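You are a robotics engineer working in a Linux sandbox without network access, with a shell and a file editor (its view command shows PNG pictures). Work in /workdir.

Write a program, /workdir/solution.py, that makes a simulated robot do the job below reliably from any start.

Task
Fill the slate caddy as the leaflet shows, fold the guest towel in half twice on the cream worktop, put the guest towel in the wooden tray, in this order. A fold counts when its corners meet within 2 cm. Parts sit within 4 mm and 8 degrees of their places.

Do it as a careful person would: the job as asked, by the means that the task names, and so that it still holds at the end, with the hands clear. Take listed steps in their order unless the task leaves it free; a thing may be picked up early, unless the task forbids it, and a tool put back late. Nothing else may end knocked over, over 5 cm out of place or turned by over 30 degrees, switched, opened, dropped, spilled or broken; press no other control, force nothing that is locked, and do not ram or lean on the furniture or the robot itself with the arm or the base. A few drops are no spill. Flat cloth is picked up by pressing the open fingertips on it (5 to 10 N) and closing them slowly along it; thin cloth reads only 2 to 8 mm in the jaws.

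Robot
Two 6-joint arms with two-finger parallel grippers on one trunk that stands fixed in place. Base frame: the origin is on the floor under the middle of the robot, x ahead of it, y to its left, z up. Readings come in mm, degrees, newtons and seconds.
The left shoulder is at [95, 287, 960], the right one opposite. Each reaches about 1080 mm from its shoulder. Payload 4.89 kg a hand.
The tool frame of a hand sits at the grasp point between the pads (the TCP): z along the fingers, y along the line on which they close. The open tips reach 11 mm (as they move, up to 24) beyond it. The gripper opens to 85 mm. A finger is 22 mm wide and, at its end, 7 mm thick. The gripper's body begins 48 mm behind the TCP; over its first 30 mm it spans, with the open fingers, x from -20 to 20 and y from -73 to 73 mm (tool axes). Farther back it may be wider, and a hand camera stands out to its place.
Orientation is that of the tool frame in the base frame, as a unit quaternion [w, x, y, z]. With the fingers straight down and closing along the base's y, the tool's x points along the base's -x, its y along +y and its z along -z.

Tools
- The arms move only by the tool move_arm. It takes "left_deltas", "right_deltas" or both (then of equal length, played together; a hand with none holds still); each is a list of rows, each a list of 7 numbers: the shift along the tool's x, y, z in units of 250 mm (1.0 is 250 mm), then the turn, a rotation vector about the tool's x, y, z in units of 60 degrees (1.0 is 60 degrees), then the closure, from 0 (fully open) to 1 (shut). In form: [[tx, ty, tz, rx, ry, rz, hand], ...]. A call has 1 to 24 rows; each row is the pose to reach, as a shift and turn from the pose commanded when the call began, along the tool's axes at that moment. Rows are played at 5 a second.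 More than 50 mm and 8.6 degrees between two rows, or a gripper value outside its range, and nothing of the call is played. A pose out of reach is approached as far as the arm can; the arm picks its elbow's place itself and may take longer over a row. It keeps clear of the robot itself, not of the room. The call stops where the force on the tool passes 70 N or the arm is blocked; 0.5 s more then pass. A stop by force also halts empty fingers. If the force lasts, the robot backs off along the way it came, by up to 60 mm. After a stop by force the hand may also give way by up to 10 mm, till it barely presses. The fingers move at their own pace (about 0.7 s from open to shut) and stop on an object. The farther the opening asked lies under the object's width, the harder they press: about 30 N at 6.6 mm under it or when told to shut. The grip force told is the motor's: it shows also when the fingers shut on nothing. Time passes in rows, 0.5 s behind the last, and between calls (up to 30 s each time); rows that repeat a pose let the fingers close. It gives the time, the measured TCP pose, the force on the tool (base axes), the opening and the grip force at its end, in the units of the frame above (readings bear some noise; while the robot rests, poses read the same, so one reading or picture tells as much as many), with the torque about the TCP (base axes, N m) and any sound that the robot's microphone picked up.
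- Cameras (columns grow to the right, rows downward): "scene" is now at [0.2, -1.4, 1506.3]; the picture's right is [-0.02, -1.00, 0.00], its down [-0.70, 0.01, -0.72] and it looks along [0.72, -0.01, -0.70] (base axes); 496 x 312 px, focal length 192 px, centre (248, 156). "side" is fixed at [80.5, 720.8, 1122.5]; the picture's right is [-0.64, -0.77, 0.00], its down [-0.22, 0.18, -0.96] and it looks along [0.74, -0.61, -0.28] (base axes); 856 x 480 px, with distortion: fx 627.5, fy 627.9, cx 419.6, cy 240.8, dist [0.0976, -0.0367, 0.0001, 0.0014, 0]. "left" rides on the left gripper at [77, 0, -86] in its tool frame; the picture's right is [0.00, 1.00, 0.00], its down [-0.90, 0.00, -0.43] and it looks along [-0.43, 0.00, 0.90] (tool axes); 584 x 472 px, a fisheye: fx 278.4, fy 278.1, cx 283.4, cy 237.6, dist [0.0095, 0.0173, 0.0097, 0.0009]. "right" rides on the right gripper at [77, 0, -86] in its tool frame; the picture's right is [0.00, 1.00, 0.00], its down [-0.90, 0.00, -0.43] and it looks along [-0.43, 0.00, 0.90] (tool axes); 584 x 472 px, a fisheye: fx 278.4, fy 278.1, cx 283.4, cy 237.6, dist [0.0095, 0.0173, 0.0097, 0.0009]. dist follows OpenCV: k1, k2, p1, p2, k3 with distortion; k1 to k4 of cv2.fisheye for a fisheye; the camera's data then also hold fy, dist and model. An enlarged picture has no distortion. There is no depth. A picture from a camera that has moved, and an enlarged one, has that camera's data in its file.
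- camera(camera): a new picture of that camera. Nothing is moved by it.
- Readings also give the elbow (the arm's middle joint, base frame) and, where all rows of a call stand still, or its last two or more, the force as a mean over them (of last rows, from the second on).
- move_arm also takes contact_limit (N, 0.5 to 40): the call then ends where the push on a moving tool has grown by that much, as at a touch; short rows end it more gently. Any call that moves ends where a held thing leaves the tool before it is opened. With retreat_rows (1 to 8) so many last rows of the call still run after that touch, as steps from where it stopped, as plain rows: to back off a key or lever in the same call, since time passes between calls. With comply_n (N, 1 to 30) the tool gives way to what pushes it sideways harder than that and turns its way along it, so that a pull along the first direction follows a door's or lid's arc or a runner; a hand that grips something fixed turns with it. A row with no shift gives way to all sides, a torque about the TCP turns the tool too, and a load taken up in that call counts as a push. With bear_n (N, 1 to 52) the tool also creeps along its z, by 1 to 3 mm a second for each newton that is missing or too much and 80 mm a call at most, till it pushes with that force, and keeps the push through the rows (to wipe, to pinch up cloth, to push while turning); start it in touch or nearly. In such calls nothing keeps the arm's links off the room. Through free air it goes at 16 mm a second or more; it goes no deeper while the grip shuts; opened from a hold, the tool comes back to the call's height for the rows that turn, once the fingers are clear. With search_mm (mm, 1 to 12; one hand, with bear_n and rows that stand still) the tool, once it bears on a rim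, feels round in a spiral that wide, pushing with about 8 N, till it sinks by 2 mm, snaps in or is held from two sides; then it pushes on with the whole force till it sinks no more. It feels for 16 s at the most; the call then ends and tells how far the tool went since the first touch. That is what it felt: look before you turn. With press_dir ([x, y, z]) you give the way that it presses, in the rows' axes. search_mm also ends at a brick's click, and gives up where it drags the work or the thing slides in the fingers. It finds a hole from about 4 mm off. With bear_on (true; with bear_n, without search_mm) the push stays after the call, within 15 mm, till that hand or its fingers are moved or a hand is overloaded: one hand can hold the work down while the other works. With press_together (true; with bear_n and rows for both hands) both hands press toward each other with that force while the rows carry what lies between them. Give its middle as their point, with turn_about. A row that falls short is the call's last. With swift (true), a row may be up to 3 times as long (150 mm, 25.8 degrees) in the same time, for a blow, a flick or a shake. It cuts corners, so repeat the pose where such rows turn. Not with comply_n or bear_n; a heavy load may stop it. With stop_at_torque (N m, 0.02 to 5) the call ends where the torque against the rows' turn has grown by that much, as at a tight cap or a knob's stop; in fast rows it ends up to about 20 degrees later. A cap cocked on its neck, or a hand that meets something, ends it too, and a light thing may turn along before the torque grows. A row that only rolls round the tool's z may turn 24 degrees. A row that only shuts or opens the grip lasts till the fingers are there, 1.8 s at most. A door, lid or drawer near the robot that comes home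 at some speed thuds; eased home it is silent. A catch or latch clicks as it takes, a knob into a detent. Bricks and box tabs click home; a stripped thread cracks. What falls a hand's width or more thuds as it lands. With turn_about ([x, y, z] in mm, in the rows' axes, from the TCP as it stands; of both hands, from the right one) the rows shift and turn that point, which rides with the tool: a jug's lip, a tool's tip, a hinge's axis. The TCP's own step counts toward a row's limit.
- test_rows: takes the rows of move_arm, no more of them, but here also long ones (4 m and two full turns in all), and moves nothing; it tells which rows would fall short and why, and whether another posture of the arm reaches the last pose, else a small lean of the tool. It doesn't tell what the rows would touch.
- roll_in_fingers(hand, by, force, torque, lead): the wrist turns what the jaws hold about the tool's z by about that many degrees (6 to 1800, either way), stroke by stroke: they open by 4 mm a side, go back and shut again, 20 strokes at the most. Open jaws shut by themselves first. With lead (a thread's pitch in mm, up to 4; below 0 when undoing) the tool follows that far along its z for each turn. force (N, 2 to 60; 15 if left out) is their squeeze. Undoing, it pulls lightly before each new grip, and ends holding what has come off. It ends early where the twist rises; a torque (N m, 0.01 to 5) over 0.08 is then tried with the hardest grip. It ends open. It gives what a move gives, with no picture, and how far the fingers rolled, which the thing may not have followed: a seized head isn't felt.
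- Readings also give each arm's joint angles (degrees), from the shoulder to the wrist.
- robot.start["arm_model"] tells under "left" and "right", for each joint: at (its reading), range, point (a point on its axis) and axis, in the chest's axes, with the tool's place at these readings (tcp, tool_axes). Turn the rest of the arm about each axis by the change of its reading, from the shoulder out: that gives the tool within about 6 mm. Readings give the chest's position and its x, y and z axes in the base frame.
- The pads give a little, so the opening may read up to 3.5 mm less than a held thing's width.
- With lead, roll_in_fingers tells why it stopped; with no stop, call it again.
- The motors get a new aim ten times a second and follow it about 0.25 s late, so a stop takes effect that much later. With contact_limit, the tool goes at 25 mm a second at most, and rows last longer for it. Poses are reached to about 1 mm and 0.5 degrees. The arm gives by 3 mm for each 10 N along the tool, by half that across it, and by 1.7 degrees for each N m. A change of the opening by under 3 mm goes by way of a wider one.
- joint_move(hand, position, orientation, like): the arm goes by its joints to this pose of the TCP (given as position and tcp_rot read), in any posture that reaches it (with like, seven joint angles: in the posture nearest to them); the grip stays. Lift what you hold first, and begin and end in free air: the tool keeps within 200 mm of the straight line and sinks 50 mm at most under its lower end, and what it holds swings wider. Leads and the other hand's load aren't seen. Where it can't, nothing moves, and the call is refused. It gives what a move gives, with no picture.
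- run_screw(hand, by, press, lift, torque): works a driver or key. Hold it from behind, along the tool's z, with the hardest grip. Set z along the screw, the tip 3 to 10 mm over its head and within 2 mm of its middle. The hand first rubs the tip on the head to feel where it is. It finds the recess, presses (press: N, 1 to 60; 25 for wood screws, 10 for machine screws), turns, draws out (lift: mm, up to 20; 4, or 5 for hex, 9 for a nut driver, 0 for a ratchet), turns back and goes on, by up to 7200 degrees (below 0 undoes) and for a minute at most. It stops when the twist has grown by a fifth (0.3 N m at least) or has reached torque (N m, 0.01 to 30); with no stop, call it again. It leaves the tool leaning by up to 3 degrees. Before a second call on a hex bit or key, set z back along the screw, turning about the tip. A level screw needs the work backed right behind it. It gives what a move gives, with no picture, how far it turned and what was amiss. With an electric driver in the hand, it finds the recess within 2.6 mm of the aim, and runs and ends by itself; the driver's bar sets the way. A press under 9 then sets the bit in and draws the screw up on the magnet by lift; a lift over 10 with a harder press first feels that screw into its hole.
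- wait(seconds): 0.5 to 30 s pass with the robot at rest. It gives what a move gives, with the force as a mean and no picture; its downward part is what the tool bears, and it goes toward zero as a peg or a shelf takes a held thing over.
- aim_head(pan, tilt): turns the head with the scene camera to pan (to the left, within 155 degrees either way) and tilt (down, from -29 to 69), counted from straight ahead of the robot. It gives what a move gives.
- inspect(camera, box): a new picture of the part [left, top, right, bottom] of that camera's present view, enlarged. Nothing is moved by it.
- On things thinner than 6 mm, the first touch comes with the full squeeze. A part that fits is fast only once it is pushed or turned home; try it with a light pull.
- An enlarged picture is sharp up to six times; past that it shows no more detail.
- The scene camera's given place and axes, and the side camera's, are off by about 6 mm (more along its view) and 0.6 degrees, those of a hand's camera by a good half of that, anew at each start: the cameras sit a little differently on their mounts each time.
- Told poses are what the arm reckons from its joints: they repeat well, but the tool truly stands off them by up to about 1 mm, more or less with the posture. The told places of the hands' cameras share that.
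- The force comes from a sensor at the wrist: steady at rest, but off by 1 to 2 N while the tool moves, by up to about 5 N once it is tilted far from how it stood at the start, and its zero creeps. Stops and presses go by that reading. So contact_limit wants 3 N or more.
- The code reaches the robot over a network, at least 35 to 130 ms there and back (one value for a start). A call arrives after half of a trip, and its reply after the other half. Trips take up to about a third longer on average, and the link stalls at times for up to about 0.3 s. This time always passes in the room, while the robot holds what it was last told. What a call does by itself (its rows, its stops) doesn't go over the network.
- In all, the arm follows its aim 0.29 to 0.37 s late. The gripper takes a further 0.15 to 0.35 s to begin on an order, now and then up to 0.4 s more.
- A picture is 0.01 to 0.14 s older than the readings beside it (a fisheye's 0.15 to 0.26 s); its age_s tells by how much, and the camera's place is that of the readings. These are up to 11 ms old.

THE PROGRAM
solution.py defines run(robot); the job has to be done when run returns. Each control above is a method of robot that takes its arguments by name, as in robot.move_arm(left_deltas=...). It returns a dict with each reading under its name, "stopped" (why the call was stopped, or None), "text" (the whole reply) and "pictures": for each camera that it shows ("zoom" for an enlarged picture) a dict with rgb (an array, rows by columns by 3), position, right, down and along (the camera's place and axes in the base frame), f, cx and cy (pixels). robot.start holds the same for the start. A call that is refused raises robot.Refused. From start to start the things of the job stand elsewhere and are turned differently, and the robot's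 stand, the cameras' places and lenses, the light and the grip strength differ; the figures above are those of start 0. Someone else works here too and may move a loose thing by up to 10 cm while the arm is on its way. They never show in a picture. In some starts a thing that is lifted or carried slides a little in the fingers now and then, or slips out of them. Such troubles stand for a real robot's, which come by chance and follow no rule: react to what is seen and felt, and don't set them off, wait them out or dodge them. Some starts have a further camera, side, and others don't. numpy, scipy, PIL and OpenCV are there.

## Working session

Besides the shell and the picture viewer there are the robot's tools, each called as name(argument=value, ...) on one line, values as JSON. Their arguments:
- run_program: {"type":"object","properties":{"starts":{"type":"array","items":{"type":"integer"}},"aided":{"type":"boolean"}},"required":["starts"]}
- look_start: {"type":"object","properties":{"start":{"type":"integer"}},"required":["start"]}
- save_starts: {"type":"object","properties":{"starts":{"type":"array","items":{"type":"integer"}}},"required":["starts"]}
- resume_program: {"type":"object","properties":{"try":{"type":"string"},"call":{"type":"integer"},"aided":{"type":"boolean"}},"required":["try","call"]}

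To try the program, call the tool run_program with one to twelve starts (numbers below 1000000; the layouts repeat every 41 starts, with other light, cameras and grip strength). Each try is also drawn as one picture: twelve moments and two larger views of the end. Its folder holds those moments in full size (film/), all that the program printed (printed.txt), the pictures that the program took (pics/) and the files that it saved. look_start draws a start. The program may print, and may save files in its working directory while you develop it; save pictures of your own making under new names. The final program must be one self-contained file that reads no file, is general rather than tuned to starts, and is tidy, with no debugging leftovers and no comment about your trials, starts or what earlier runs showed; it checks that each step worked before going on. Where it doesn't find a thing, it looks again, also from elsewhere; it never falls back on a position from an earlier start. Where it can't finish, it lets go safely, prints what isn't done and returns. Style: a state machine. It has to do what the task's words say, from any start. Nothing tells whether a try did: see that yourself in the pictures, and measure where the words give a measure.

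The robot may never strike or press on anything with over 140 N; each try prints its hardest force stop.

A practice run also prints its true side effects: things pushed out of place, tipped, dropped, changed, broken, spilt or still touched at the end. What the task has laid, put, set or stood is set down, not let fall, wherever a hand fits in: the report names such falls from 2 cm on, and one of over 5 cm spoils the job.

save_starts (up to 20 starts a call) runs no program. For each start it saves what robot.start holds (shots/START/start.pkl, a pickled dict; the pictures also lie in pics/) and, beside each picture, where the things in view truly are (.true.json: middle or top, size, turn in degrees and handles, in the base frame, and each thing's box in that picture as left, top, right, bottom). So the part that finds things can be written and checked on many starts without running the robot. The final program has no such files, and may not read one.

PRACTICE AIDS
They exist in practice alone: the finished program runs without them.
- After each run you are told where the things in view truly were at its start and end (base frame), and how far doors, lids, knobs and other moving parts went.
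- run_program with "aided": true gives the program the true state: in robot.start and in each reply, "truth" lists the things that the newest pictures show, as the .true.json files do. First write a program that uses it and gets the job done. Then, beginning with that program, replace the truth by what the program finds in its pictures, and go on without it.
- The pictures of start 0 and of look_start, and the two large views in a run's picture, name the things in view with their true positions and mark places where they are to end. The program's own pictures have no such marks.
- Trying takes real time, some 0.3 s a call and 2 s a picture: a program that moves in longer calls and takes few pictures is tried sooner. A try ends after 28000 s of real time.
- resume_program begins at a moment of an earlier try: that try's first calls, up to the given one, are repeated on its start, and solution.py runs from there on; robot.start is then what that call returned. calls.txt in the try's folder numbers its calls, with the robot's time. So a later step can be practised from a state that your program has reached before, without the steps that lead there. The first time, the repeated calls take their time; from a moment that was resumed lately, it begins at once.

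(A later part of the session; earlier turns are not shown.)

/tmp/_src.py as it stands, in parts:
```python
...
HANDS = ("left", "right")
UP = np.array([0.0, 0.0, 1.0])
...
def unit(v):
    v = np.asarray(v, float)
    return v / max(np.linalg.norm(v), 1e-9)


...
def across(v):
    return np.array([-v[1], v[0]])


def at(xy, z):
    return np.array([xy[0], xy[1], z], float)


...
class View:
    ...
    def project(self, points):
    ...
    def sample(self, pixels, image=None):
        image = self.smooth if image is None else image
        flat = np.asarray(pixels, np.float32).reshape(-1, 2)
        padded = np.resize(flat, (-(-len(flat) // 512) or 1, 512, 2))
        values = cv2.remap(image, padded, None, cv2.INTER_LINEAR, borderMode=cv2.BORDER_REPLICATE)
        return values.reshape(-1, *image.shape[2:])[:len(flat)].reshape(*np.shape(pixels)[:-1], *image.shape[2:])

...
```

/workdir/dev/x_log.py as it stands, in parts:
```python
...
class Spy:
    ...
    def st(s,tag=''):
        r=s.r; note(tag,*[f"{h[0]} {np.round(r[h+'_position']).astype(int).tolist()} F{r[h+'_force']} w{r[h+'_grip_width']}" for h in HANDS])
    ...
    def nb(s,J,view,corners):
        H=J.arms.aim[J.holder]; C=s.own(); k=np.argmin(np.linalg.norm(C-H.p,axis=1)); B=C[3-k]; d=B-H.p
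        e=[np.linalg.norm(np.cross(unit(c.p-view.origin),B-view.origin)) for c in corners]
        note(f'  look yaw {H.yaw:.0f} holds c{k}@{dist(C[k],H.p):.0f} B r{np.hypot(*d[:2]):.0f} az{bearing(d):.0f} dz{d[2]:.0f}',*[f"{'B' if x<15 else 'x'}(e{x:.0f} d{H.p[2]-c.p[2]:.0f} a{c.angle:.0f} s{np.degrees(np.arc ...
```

```bash
cd /workdir; for s in 3 22 0 23; do echo == $s; grep -E "look|flap|TAKE|tip|handed" runs/026_start$s/log.txt | grep -v STATE | sed -e 's/^\[[0-9]* [0-9]*s\] *//' -e 's/look yaw //' -e 's/holds //'| cut -c1-130; done
```

```text
== 3
tip [812.6 -279.9 750.0] 50.0 [[809.8 -279.9 750.0] 83.8] nearest true 2.64
112 c2@16 B r46 az-170 dz-226
85 c2@16 B r39 az171 dz-226
57 c2@16 B r37 az149 dz-227
28 c2@16 B r34 az129 dz-228
0 c2@15 B r27 az108 dz-230
-28 c2@15 B r20 az115 dz-232
-55 c2@15 B r29 az65 dz-231
-84 c2@14 B r28 az33 dz-232
-112 c2@14 B r32 az-1 dz-232
-140 c2@13 B r32 az-28 dz-232
164 c2@8 B r41 az-106 dz-242
137 c2@8 B r42 az-131 dz-241
== 22
tip [680.1 -224.6 750.0] 70.9 [[678.0 -222.9 750.0] 83.9] nearest true 2.12
113 c2@13 B r79 az-10 dz-212
84 c2@13 B r79 az-45 dz-211 B(e0 d210 a115 s-48)
84 c2@13 B r81 az-42 dz-211
56 c2@13 B r80 az-73 dz-210 B(e0 d229 a92 s-29)
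56 c2@13 B r81 az-71 dz-210 B(e0 d209 a103 s-39)
flap [24.1 -75.9 -209.5] d 224.1 doubt 1.86 dir 100.0 slope -31.7 err c1[3 -1 0]
-49 c2@12 B r93 az-140 dz-208 B(e1 d208 a109 s-35)
-49 c2@12 B r95 az-138 dz-208 B(e1 d184 a114 s-47)
flap [-68.2 -63.2 -207.5] d 227.4 doubt 0.52 dir 27.6 slope -33.9 err c1[-3 0 -1]
-81 c2@12 B r97 az-167 dz-208
28 c2@11 B r101 az-47 dz-210
0 c2@10 B r107 az-67 dz-208 B(e2 d234 a98 s-34)
0 c2@10 B r107 az-66 dz-209 B(e1 d207 a109 s-46)
flap [39.3 -95.4 -208.0] d 232.2 doubt 0.72 dir 108.6 slope -33.8 err c1[5 -2 -1]
-114 c2@7 B r105 az178 dz-209
-28 c2@7 B r104 az-100 dz-210 B(e1 d209 a94 s-33)
-28 c2@7 B r102 az-103 dz-210
-56 c2@7 B r107 az-121 dz-209
-84 c2@8 B r106 az-147 dz-210
-111 c2@7 B r106 az-178 dz-209
-140 c2@7 B r106 az155 dz-210
164 c2@4 B r100 az81 dz-210
136 c2@5 B r106 az71 dz-210
== 0
tip [838.3 -203.6 750.0] 42.4 [[833.3 -202.4 750.0] 82.4] nearest true 2.32
112 c2@26 B r69 az25 dz-232
83 c2@26 B r77 az0 dz-230
55 c2@26 B r77 az-28 dz-231
27 c2@27 B r77 az-56 dz-231 B(e11 d234 a118 s-43)
27 c2@27 B r78 az-56 dz-231
-1 c2@27 B r79 az-86 dz-230 B(e2 d240 a84 s-18)
-1 c2@27 B r77 az-87 dz-230 B(e1 d228 a99 s-31)
flap [0.92 -77.1 -230.3] d 242.8 doubt 0.91 dir 99.4 slope -23.1 err c1[3 0 0]
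-105 c2@27 B r75 az162 dz-231
-29 c2@26 B r68 az-130 dz-234 B(e1 d236 a94 s-19)
-29 c2@26 B r71 az-128 dz-233 B(e1 d224 a90 s-19)
flap [-44.7 -54.4 -234.1] d 244.5 doubt 3.75 dir 68.5 slope -18.8 err c1[2 -2 1]
-102 c2@27 B r67 az159 dz-233
-57 c2@26 B r70 az-153 dz-232 x(e114 d294 a106 s-51) B(e2 d210 a113 s-32)
-57 c2@27 B r67 az-156 dz-233 x(e84 d276 a84 s-44)
flap [57.6 32.6 -286.4] d 294.0 doubt 5.03 dir -71.7 slope -44.5 err c1[-119 -60 53]
flap [-125.6 39.1 -258.2] d 289.8 doubt 63.8 dir 4.72 slope 2.94 err c1[64 -66 25]
-84 c2@27 B r65 az174 dz-234
-113 c2@26 B r64 az145 dz-234 B(e3 d241 a116 s-46)
-113 c2@26 B r70 az152 dz-233
-141 c2@27 B r68 az124 dz-234
163 c2@24 B r87 az81 dz-232 B(e0 d226 a105 s-32)
163 c2@24 B r92 az88 dz-232 B(e1 d235 a91 s-21)
flap [11.9 88.7 -233.2] d 249.8 doubt 5.89 dir -83.8 slope -24.4 err c1[-8 3 2]
TAKE way -85.0 w 3.10 corner in tool c1[9 0 6]
towel handed over [[763 -15 836] [718 7 1248] [649 1 1020] [738 -16 755]] open 0.14 top 1250.0
-100 c1@10 B r66 az167 dz-232 B(e1 d237 a96 s-32)
-100 c1@10 B r70 az175 dz-233 B(e2 d200 a104 s-38)
flap [-69.1 7.66 -231.3] d 241.5 doubt 5.58 dir -54.3 slope -32.9 err c2[0 -1 -2]
-41 c1@10 B r72 az-132 dz-226
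-72 c1@10 B r77 az-149 dz-231
-44 c1@10 B r68 az-153 dz-225
-16 c1@9 B r68 az-129 dz-224
11 c1@10 B r82 az-70 dz-226 B(e2 d227 a102 s-34)
11 c1@10 B r88 az-48 dz-228 B(e0 d226 a89 s-22)
flap [29.4 -73.5 -226.7] d 240.1 doubt 9.54 dir 75.2 slope -23.3 err c2[30 8 -2]
TAKE way 75.0 w 2.70 corner in tool c2[9 0 17]
== 23
tip [769.1 -96.1 750.0] 67.6 [[767.9 -95.2 750.0] 83.2] nearest true 2.86
118 c2@15 B r68 az-7 dz-219
90 c2@16 B r73 az-46 dz-217
62 c2@17 B r74 az-79 dz-216 B(e3 d214 a98 s-31)
62 c2@17 B r75 az-74 dz-216 B(e3 d231 a91 s-25)
flap [15.4 -73.4 -214.7] d 227.4 doubt 4.93 dir 85.5 slope -28.1 err c1[6 1 -2]
-28 c2@15 B r84 az-146 dz-214
34 c2@15 B r81 az-70 dz-216 B(e4 d233 a94 s-29)
34 c2@15 B r79 az-74 dz-216 B(e3 d213 a102 s-40)
flap [21.0 -75.4 -214.3] d 228.2 doubt 6.02 dir 100.6 slope -32.3 err c1[1 -1 -1]
-72 c2@14 B r83 az173 dz-213
6 c2@14 B r79 az-103 dz-218 B(e2 d216 a94 s-31)
6 c2@14 B r84 az-101 dz-216 B(e3 d219 a88 s-27)
flap [-20.9 -78.9 -216.0] d 230.9 doubt 2.07 dir 80.1 slope -28.9 err c1[6 -3 1]
-79 c2@13 B r81 az167 dz-216
-22 c2@12 B r77 az-134 dz-220 B(e1 d203 a99 s-32)
-22 c2@13 B r82 az-136 dz-217 B(e2 d218 a100 s-29)
flap [-52.9 -60.1 -217.1] d 231.4 doubt 5.42 dir 63.0 slope -29.7 err c1[-6 3 0]
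-90 c2@12 B r86 az151 dz-215
-50 c2@12 B r79 az-161 dz-221 B(e3 d223 a114 s-31)
-50 c2@12 B r84 az-163 dz-218 x(e16 d155 a106 s-45)
flap [-105.3 -8.74 -218.0] d 242.3 doubt 1.78 dir 36.9 slope -31.1 err c1[25 -16 0]
-92 c2@11 B r82 az145 dz-218
-78 c2@11 B r79 az168 dz-221
-106 c2@11 B r83 az131 dz-220
-134 c2@10 B r79 az92 dz-222 B(e1 d206 a106 s-38)
-134 c2@10 B r75 az95 dz-224 B(e1 d226 a92 s-27)
flap [-11.1 77.5 -224.4] d 237.6 doubt 4.26 dir -80.0 slope -28.0 err c1[5 -3 1]
TAKE way -80.0 w 3.20 corner in tool c1[9 0 5]
towel handed over [[640 30 837] [668 9 1249] [626 31 1028] [729 -1 765]] open 0.13 top 1251.0
-100 c1@11 B r68 az71 dz-219
-72 c1@11 B r66 az88 dz-218
-45 c1@10 B r66 az128 dz-217 B(e2 d216 a99 s-30)
-45 c1@10 B r65 az130 dz-217 B(e3 d203 a90 s-19)
flap [-43.7 50.2 -214.7] d 224.8 doubt 1.12 dir -91.8 slope -24.8 err c2[2 0 -2]
53 c1@8 B r69 az-134 dz-215
-16 c1@10 B r70 az127 dz-219 B(e3 d207 a87 s-17)
-16 c1@10 B r77 az91 dz-218
12 c1@9 B r72 az137 dz-219 B(e1 d219 a91 s-22)
12 c1@9 B r73 az134 dz-219 B(e3 d201 a89 s-20)
flap [-53.3 49.8 -217.5] d 229.4 doubt 1.82 dir -75.1 slope -21.4 err c2[2 2 -1]
92 c1@9 B r65 az-105 dz-218
40 c1@10 B r70 az172 dz-223
67 c1@9 B r74 az-164 dz-220
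96 c1@10 B r66 az-114 dz-220
124 c1@10 B r64 az-76 dz-221 B(e2 d216 a106 s-44)
124 c1@10 B r69 az-69 dz-220 B(e3 d217 a94 s-28)
flap [20.6 -64.3 -216.8] d 227.1 doubt 2.58 dir 61.6 slope -26.0 err c2[4 0 -3]
TAKE way 60.0 w 2.40 corner in tool c2[13 0 9]
```

```bash
cd /workdir; cat > dev/hang.py <<'E'
# hang.py run_start first last [step] ...: strips of hanging views
from vv import *
rows=[]
for spec in sys.argv[1:]:
    r,a,b,*st=spec.split(':'); fs=sorted(glob.glob(f'/workdir/runs/{r}/v*.pkl')); row=[]
    D=[x for x in map(loadv,fs) if x[2]['tag']=='hang'][int(a):int(b):int(st[0]) if st else 1]
    for v,T,d in D[:13]:
        h=max(HANDS,key=lambda h:d['aim'][h]['p'][2]); top=d['aim'][h]['p']; f=unit((top-v.origin)[:2])
        g=np.mgrid[10:-510:-1.8,130:-130:-1.8]; P=top+g[0][...,None]*UP+g[1][...,None]*at(across(f),0)
        im=v.sample(v.project(P),v.rgb); im=np.clip(im*(190/np.percentile(im,90)),0,255).astype(np.uint8)
        for i,c in enumerate(d['truth']['guest towel']['own_corners']):
            ray=np.array(c)-v.origin; q=v.origin+ray*((top-v.origin)[:2]@f)/(ray[:2]@f)-top
            cv2.circle(im,(int((130-q[:2]@across(f))/1.8),int((10-q[2])/1.8)),4,[(255,0,0),(0,255,0),(255,255,0),(255,0,255)][i],1,cv2.LINE_AA)
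        row.append(im)
    rows.append(np.hstack(row+[row[0]*0]*(13-len(row))))
cv2.imwrite('/workdir/out/m.png',np.vstack(rows)[...,::-1])
E
dev/py dev/hang.py 026_start3:0:13 026_start12:0:13 026_start1:0:13 026_start9:14:27; for s in 1 9 12 4 5 16 17 11; do echo == $s; grep -E "look|TAKE|handed|drop_t|tip" runs/026_start$s/log.txt | awk '/look/{for(i=1;i<=NF;i++) if($i ~ /^r[0-9]/) printf "%s%s ",substr($i,2),(NF>10?"*":""); next} /handed/{printf "HANDED "; next} /TAKE/{printf "TAKE "; next} /tip/{printf "\nPICK(%s) ",$NF; next} {printf "DROP "}'; echo; done
```

```text
== 1

PICK(3.25) 81* 75* 81* 78* 79* TAKE HANDED 103* 105* 109* 109* 109* 101* 84* 70* 72* 76* 65* 67* 71* 77* 73* 71* TAKE HANDED 116* 118* 116* 114* 117* 117* 118* 118* 120* 124* 132* 131* 130* 130* 131* 130* 124* 122* 121* 122* DROP DROP 
== 9

PICK(1.17) 52* 52* 51* 50* 59* 46* 48* 59* 55* 51* 58* 56* 51* 58* 57* 73* 77* 58* 92* 88* 90* 87* 89* TAKE HANDED 54* 53* 65* 63* 66* 67* 61* 60* 74* 71* 64* 59* 52* 56* 54* DROP 
PICK(18.7) 67* 61* 59* 60* 58* 56* 53* 53* 52* 51* 50* 50* 51* TAKE HANDED 97* 98* 77* 81* 81* 82* 85* 84* 87* 87* 88* 90* 90* 89* 89* 88* 87* 88* 88* 77* 77* 74* 75* 77* DROP DROP 
== 12

PICK(0.57) 60* 59* 66* 61* 68* 64* 63* 63* 61* 61* 60* 62* 67* 65* 69* 75* 71* 72* 93* 92* 90* DROP 
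PICK(77.6) 48* 49* 50* 51* 51* 49* 50* 51* 52* 50* 44* 44* DROP 
PICK(17.5) 85* 87* 91* 85* 88* 87* 56* 51* 51* 45* 47* 47* 54* 43* 51* 52* 49* 57* 52* TAKE 45* 46* 48* 55* 57* 57* 60* 48* 47* TAKE 47* 46* TAKE 46* 46* 53* 57* 60* 64* 56* 60* 58* 48* 58* 53* 47* 63* 65* 48* 45* 90* 88* 87* 87* 84* 81* TAKE HANDED 93* 83* 78* 79* 71* 72* 69* 60* 67* 67* TAKE 
== 4

PICK(4.26) 71* 73* 73* 70* 71* 66* 69* 64* 62* 51* 50* 54* 50* 53* 54* 57* 56* TAKE HANDED 98* 98* 86* 84* 65* 71* 83* TAKE 
== 5

PICK(1.84) 76* 68* 65* 61* 64* 63* 64* 62* 64* 54* 54* 72* 66* 63* 65* 70* 66* TAKE HANDED 114* 113* 115* 112* TAKE 
== 16

PICK(2.72) 63* 60* 63* 59* 67* 55* 57* 69* 55* 58* 73* 69* 57* 59* 75* 75* 66* 71* 72* 79* 85* 86* 91* TAKE HANDED 46* 57* 62* 67* 69* 56* 65* 57* TAKE 
== 17

PICK(1.64) 78* 76* 75* TAKE HANDED 96* 85* 79* 81* 81* 83* 81* TAKE 85* 85* 88* 85* TAKE 
== 11

PICK(1.38) 76* 82* 86* 87* 88* TAKE HANDED 104* 105* TAKE 
```

View /workdir/out/m.png

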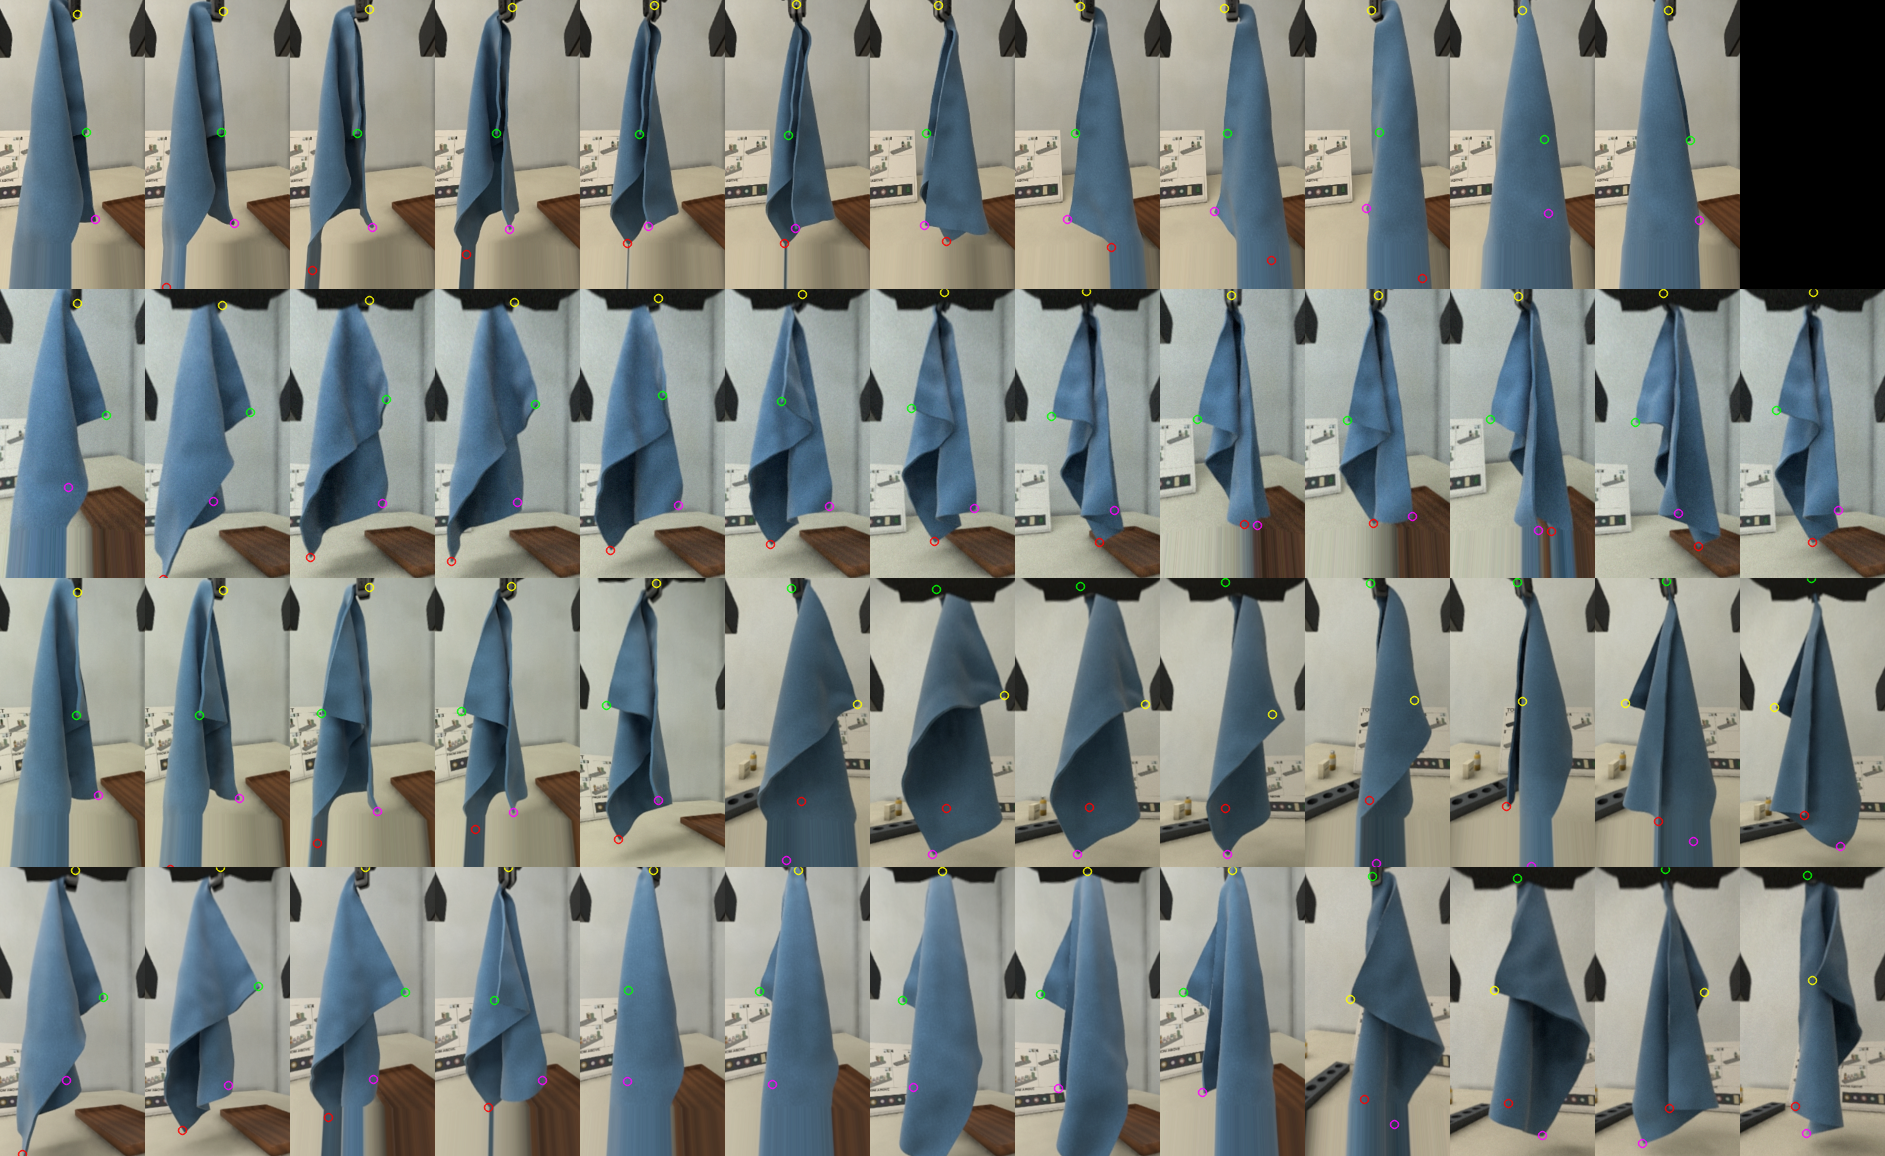

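```bash
cd /workdir; f(){ grep -E "look|flap|TAKE|stretched|drop_t" runs/026_start$1/log.txt | grep -v "STATE [st]" | sed -e 's/^\[[0-9]* [0-9]*s\] *//' -e 's/look yaw //' -e 's/holds c.@[0-9]* B //' -e 's/flap \[[^]]*\]/  F/' -e 's/ dz-[0-9]*//'| cut -c1-100 | sed -n "$2p" | tr '\n' '|'; echo; echo; }; f 12 1,28; f 1 20,60; f 9 31,52; grep -A14 EXC runs/026_start3/log.txt | head -0; sed -n '/^1[34][0-9]/p' runs/026_start1/calls.txt | tail -3 | cut -c1-200
```

```text
111 r60 az-119 B(e1 d217 a98 s-19)|111 r59 az-120 B(e2 d212 a111 s-33)|  F d 224.9 doubt 0.17 dir 33.9 slope -18.8 err c1[0 1 0]|73 r66 az-168|83 r61 az-154|56 r68 az173|27 r64 az139|-0 r63 az111|-29 r63 az83 B(e1 d218 a95 s-14)|-29 r61 az81 B(e1 d226 a101 s-20)|  F d 233.2 doubt 0.50 dir -122.0 slope -17.6 err c1[3 -2 0]|-7 r61 az109|-56 r60 az59 B(e2 d224 a111 s-27)|-56 r62 az57 B(e1 d230 a88 s-3)|  F d 233.2 doubt 0.61 dir -150.2 slope -15.7 err c1[-1 -1 0]|-7 r67 az101 B(e1 d207 a104 s-25)|-7 r65 az103 B(e2 d225 a109 s-31)|  F d 232.0 doubt 1.32 dir -123.2 slope -28.3 err c1[-2 0 -2]|17 r69 az120|-85 r75 az29|-112 r71 az8|-141 r72 az-21|163 r93 az-154 B(e2 d240 a103 s-16)|163 r92 az-152|135 r90 az-175|STATE drop_towel|112 r48 az-107|84 r49 az-129|

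68 r67 az-151|95 r71 az-78 B(e2 d221 a96 s-31)|95 r77 az-68 B(e1 d222 a89 s-20)|  F d 233.6 doubt 0.78 dir 133.6 slope -25.3 err c2[3 -1 2]|62 r73 az-91 B(e2 d206 a88 s-26)|62 r71 az-105 B(e2 d221 a91 s-25)|  F d 231.1 doubt 6.28 dir 108.1 slope -25.3 err c2[-16 4 0]|TAKE way 105.0 w 2.80 corner in tool c2[10 0 8]|stretched 189 l [655, -64, 1191] F[0.9, -5.3, 0.0] w2.8 r [656, -250, 1190] F[1.0, 5.4, -0.6] w2.8|100 r116 az108|72 r118 az83 B(e6 d236 a66 s-8)|72 r116 az85|44 r114 az57|16 r117 az28 x(e20 d246 a82 s-13)|16 r117 az24 x(e19 d221 a90 s-26)|  F d 253.2 doubt 4.97 dir -138.4 slope -18.6 err c1[15 -22 -6]|54 r118 az56 B(e5 d228 a77 s-14)|54 r118 az56|-12 r120 az-3|-40 r124 az-33|-68 r132 az-68|-96 r131 az-63|-124 r130 az-85 B(e4 d263 a85 s-31) x(e61 d283 a116 s-31)|-124 r130 az-86 B(e2 d239 a102 s-48)|  F d 279.6 doubt 2.23 dir 111.1 slope -26.8 err c1[-3 2 2]|  F d 276.9 doubt 61.5 dir 109.5 slope -28.2 err c1[-6 -31 14]|-152 r131 az-112 B(e1 d244 a88 s-39)|-152 r130 az-113|180 r124 az-143|152 r122 az-146|124 r121 az-176 B(e6 d172 a94 s-42)|124 r122 az-179 B(e2 d274 a106 s-24)|  F d 276.2 doubt 1.17 dir 38.4 slope -29.8 err c1[6 -2 -1]|STATE drop_towel|  File "solution.py", line 1898, in drop_towel|

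  F d 235.2 doubt 2.21 dir -104.1 slope -28.6 err c1[-1 1 3]|TAKE way -105.0 w 3.10 corner in tool c1[10 0 5]|-100 r54 az148 B(e2 d227 a109 s-31)|-100 r53 az143 B(e1 d211 a105 s-20)|  F d 231.0 doubt 1.88 dir -93.0 slope -25.8 err c2[2 0 0]|-2 r65 az-86|-72 r63 az-160|-44 r66 az-115|-16 r67 az-95|12 r61 az-74|40 r60 az-56 B(e6 d226 a107 s-41)|40 r74 az-17|68 r71 az-0|96 r64 az15|124 r59 az26|-180 r52 az64|-152 r56 az103|-124 r54 az114|STATE drop_towel|-87 r67 az-131|-59 r61 az-112|-31 r59 az-88 x(e15 d232 a95 s-13) x(e44 d286 a121 s-45)|

139 231.0 s move_arm
140 232.1 s move_arm
141 235.3 s move_arm
```

```bash
cd /workdir && ls dev && wc -l dev/*.py && cat dev/mk.sh
```

```text
a_base.py
b_view.py
c_shapes.py
d_find.py
e1.py
e10.py
e11.py
e12.py
e13.py
e14.py
e2.py
e3.py
e4.py
e5.py
e6.py
e7.py
e8.py
e9.py
f_grip.py
g_caddy.py
h_cloth.py
h_spread.py
hang.py
last.sh
ld.py
lib.py
mk.sh
mm.sh
mont.py
odd.sh
py
r_caddy.py
r_towel.py
s1.py
summ.py
t_find.py
t_kin.py
tcal.py
v_scan.py
vv.py
x0.py
x_dev.py
x_fold.py
x_log.py
   277 dev/a_base.py
   144 dev/b_view.py
   367 dev/c_shapes.py
   215 dev/d_find.py
    27 dev/e1.py
    16 dev/e10.py
    16 dev/e11.py
    34 dev/e12.py
     9 dev/e13.py
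    21 dev/e14.py
    28 dev/e2.py
    58 dev/e3.py
    31 dev/e4.py
    47 dev/e5.py
    18 dev/e6.py
    71 dev/e7.py
    23 dev/e8.py
    24 dev/e9.py
    82 dev/f_grip.py
   433 dev/g_caddy.py
   136 dev/h_cloth.py
   251 dev/h_spread.py
    16 dev/hang.py
     8 dev/ld.py
    11 dev/lib.py
    17 dev/mont.py
    11 dev/r_caddy.py
    14 dev/r_towel.py
    33 dev/s1.py
    12 dev/summ.py
    19 dev/t_find.py
    25 dev/t_kin.py
    23 dev/tcal.py
    19 dev/v_scan.py
    29 dev/vv.py
    77 dev/x0.py
    44 dev/x_dev.py
    23 dev/x_fold.py
    47 dev/x_log.py
  2756 total
#!/bin/bash
# mk.sh runner [extra...]: development build
cd /workdir/dev; cat a_base.py b_view.py c_shapes.py d_find.py f_grip.py g_caddy.py $(ls h_*.py i_*.py 2>/dev/null) x_log.py "$@" > ../solution.py; python3 -m py_compile ../solution.py && wc -l ../solution.py
0:(820,-335) g504 p383; 1:(770,-435) g363 p589; 2:(820,-335) g435 p556; 3:(770,-435) g365 p494; 4:(770,-335) g430 p616; 5:(770,-285) g368 p505; 6:(820,-335) g477 p423; 7:(770,-285) g457 p379; 8:(770,-335) g388 p403; 9:(770,-335) g434 p557; 10:(770,-335) g384 p601; 11:(820,-435) g406 p598; 12:(820,-335) g394 p567; 13:(770,-235) g453 p335; 14:(770,-435) g393 p547; 15:(770,-435) g377 p597; 16:(770,-235) g424 p601; 17:(770,-235) g369 p524; 18:(770,-435) g421 p574; 19:(770,-385) g367 p589; 20:(770,-435) g494 p449; 21:(820,-335) g421 p590; 22:(770,-435) g396 p637; 23:(770,-235) g453 p613; 24:(770,-435) g383 p549; 25:(770,-435) g471 p348; 26:(770,-435) g392 p526; 27:(770,-435) g515 p403; 28:(770,-335) g374 p564; 29:(770,-435) g410 p520; 30:(770,-435) g446 p643; 31:(770,-435) g469 p311; 32:(770,-435) g482 p443; 33:(820,-385) g498 p360; 34:(770,-235) g499 p378; 35:(770,-335) g485 p375; 36:(770,-285) g398 p530; 37:(770,-435) g510 p386; 38:(770,-435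) g388 p583; 39:(770,-435) g375 p512; 40:(770,-285) g395 p645
```

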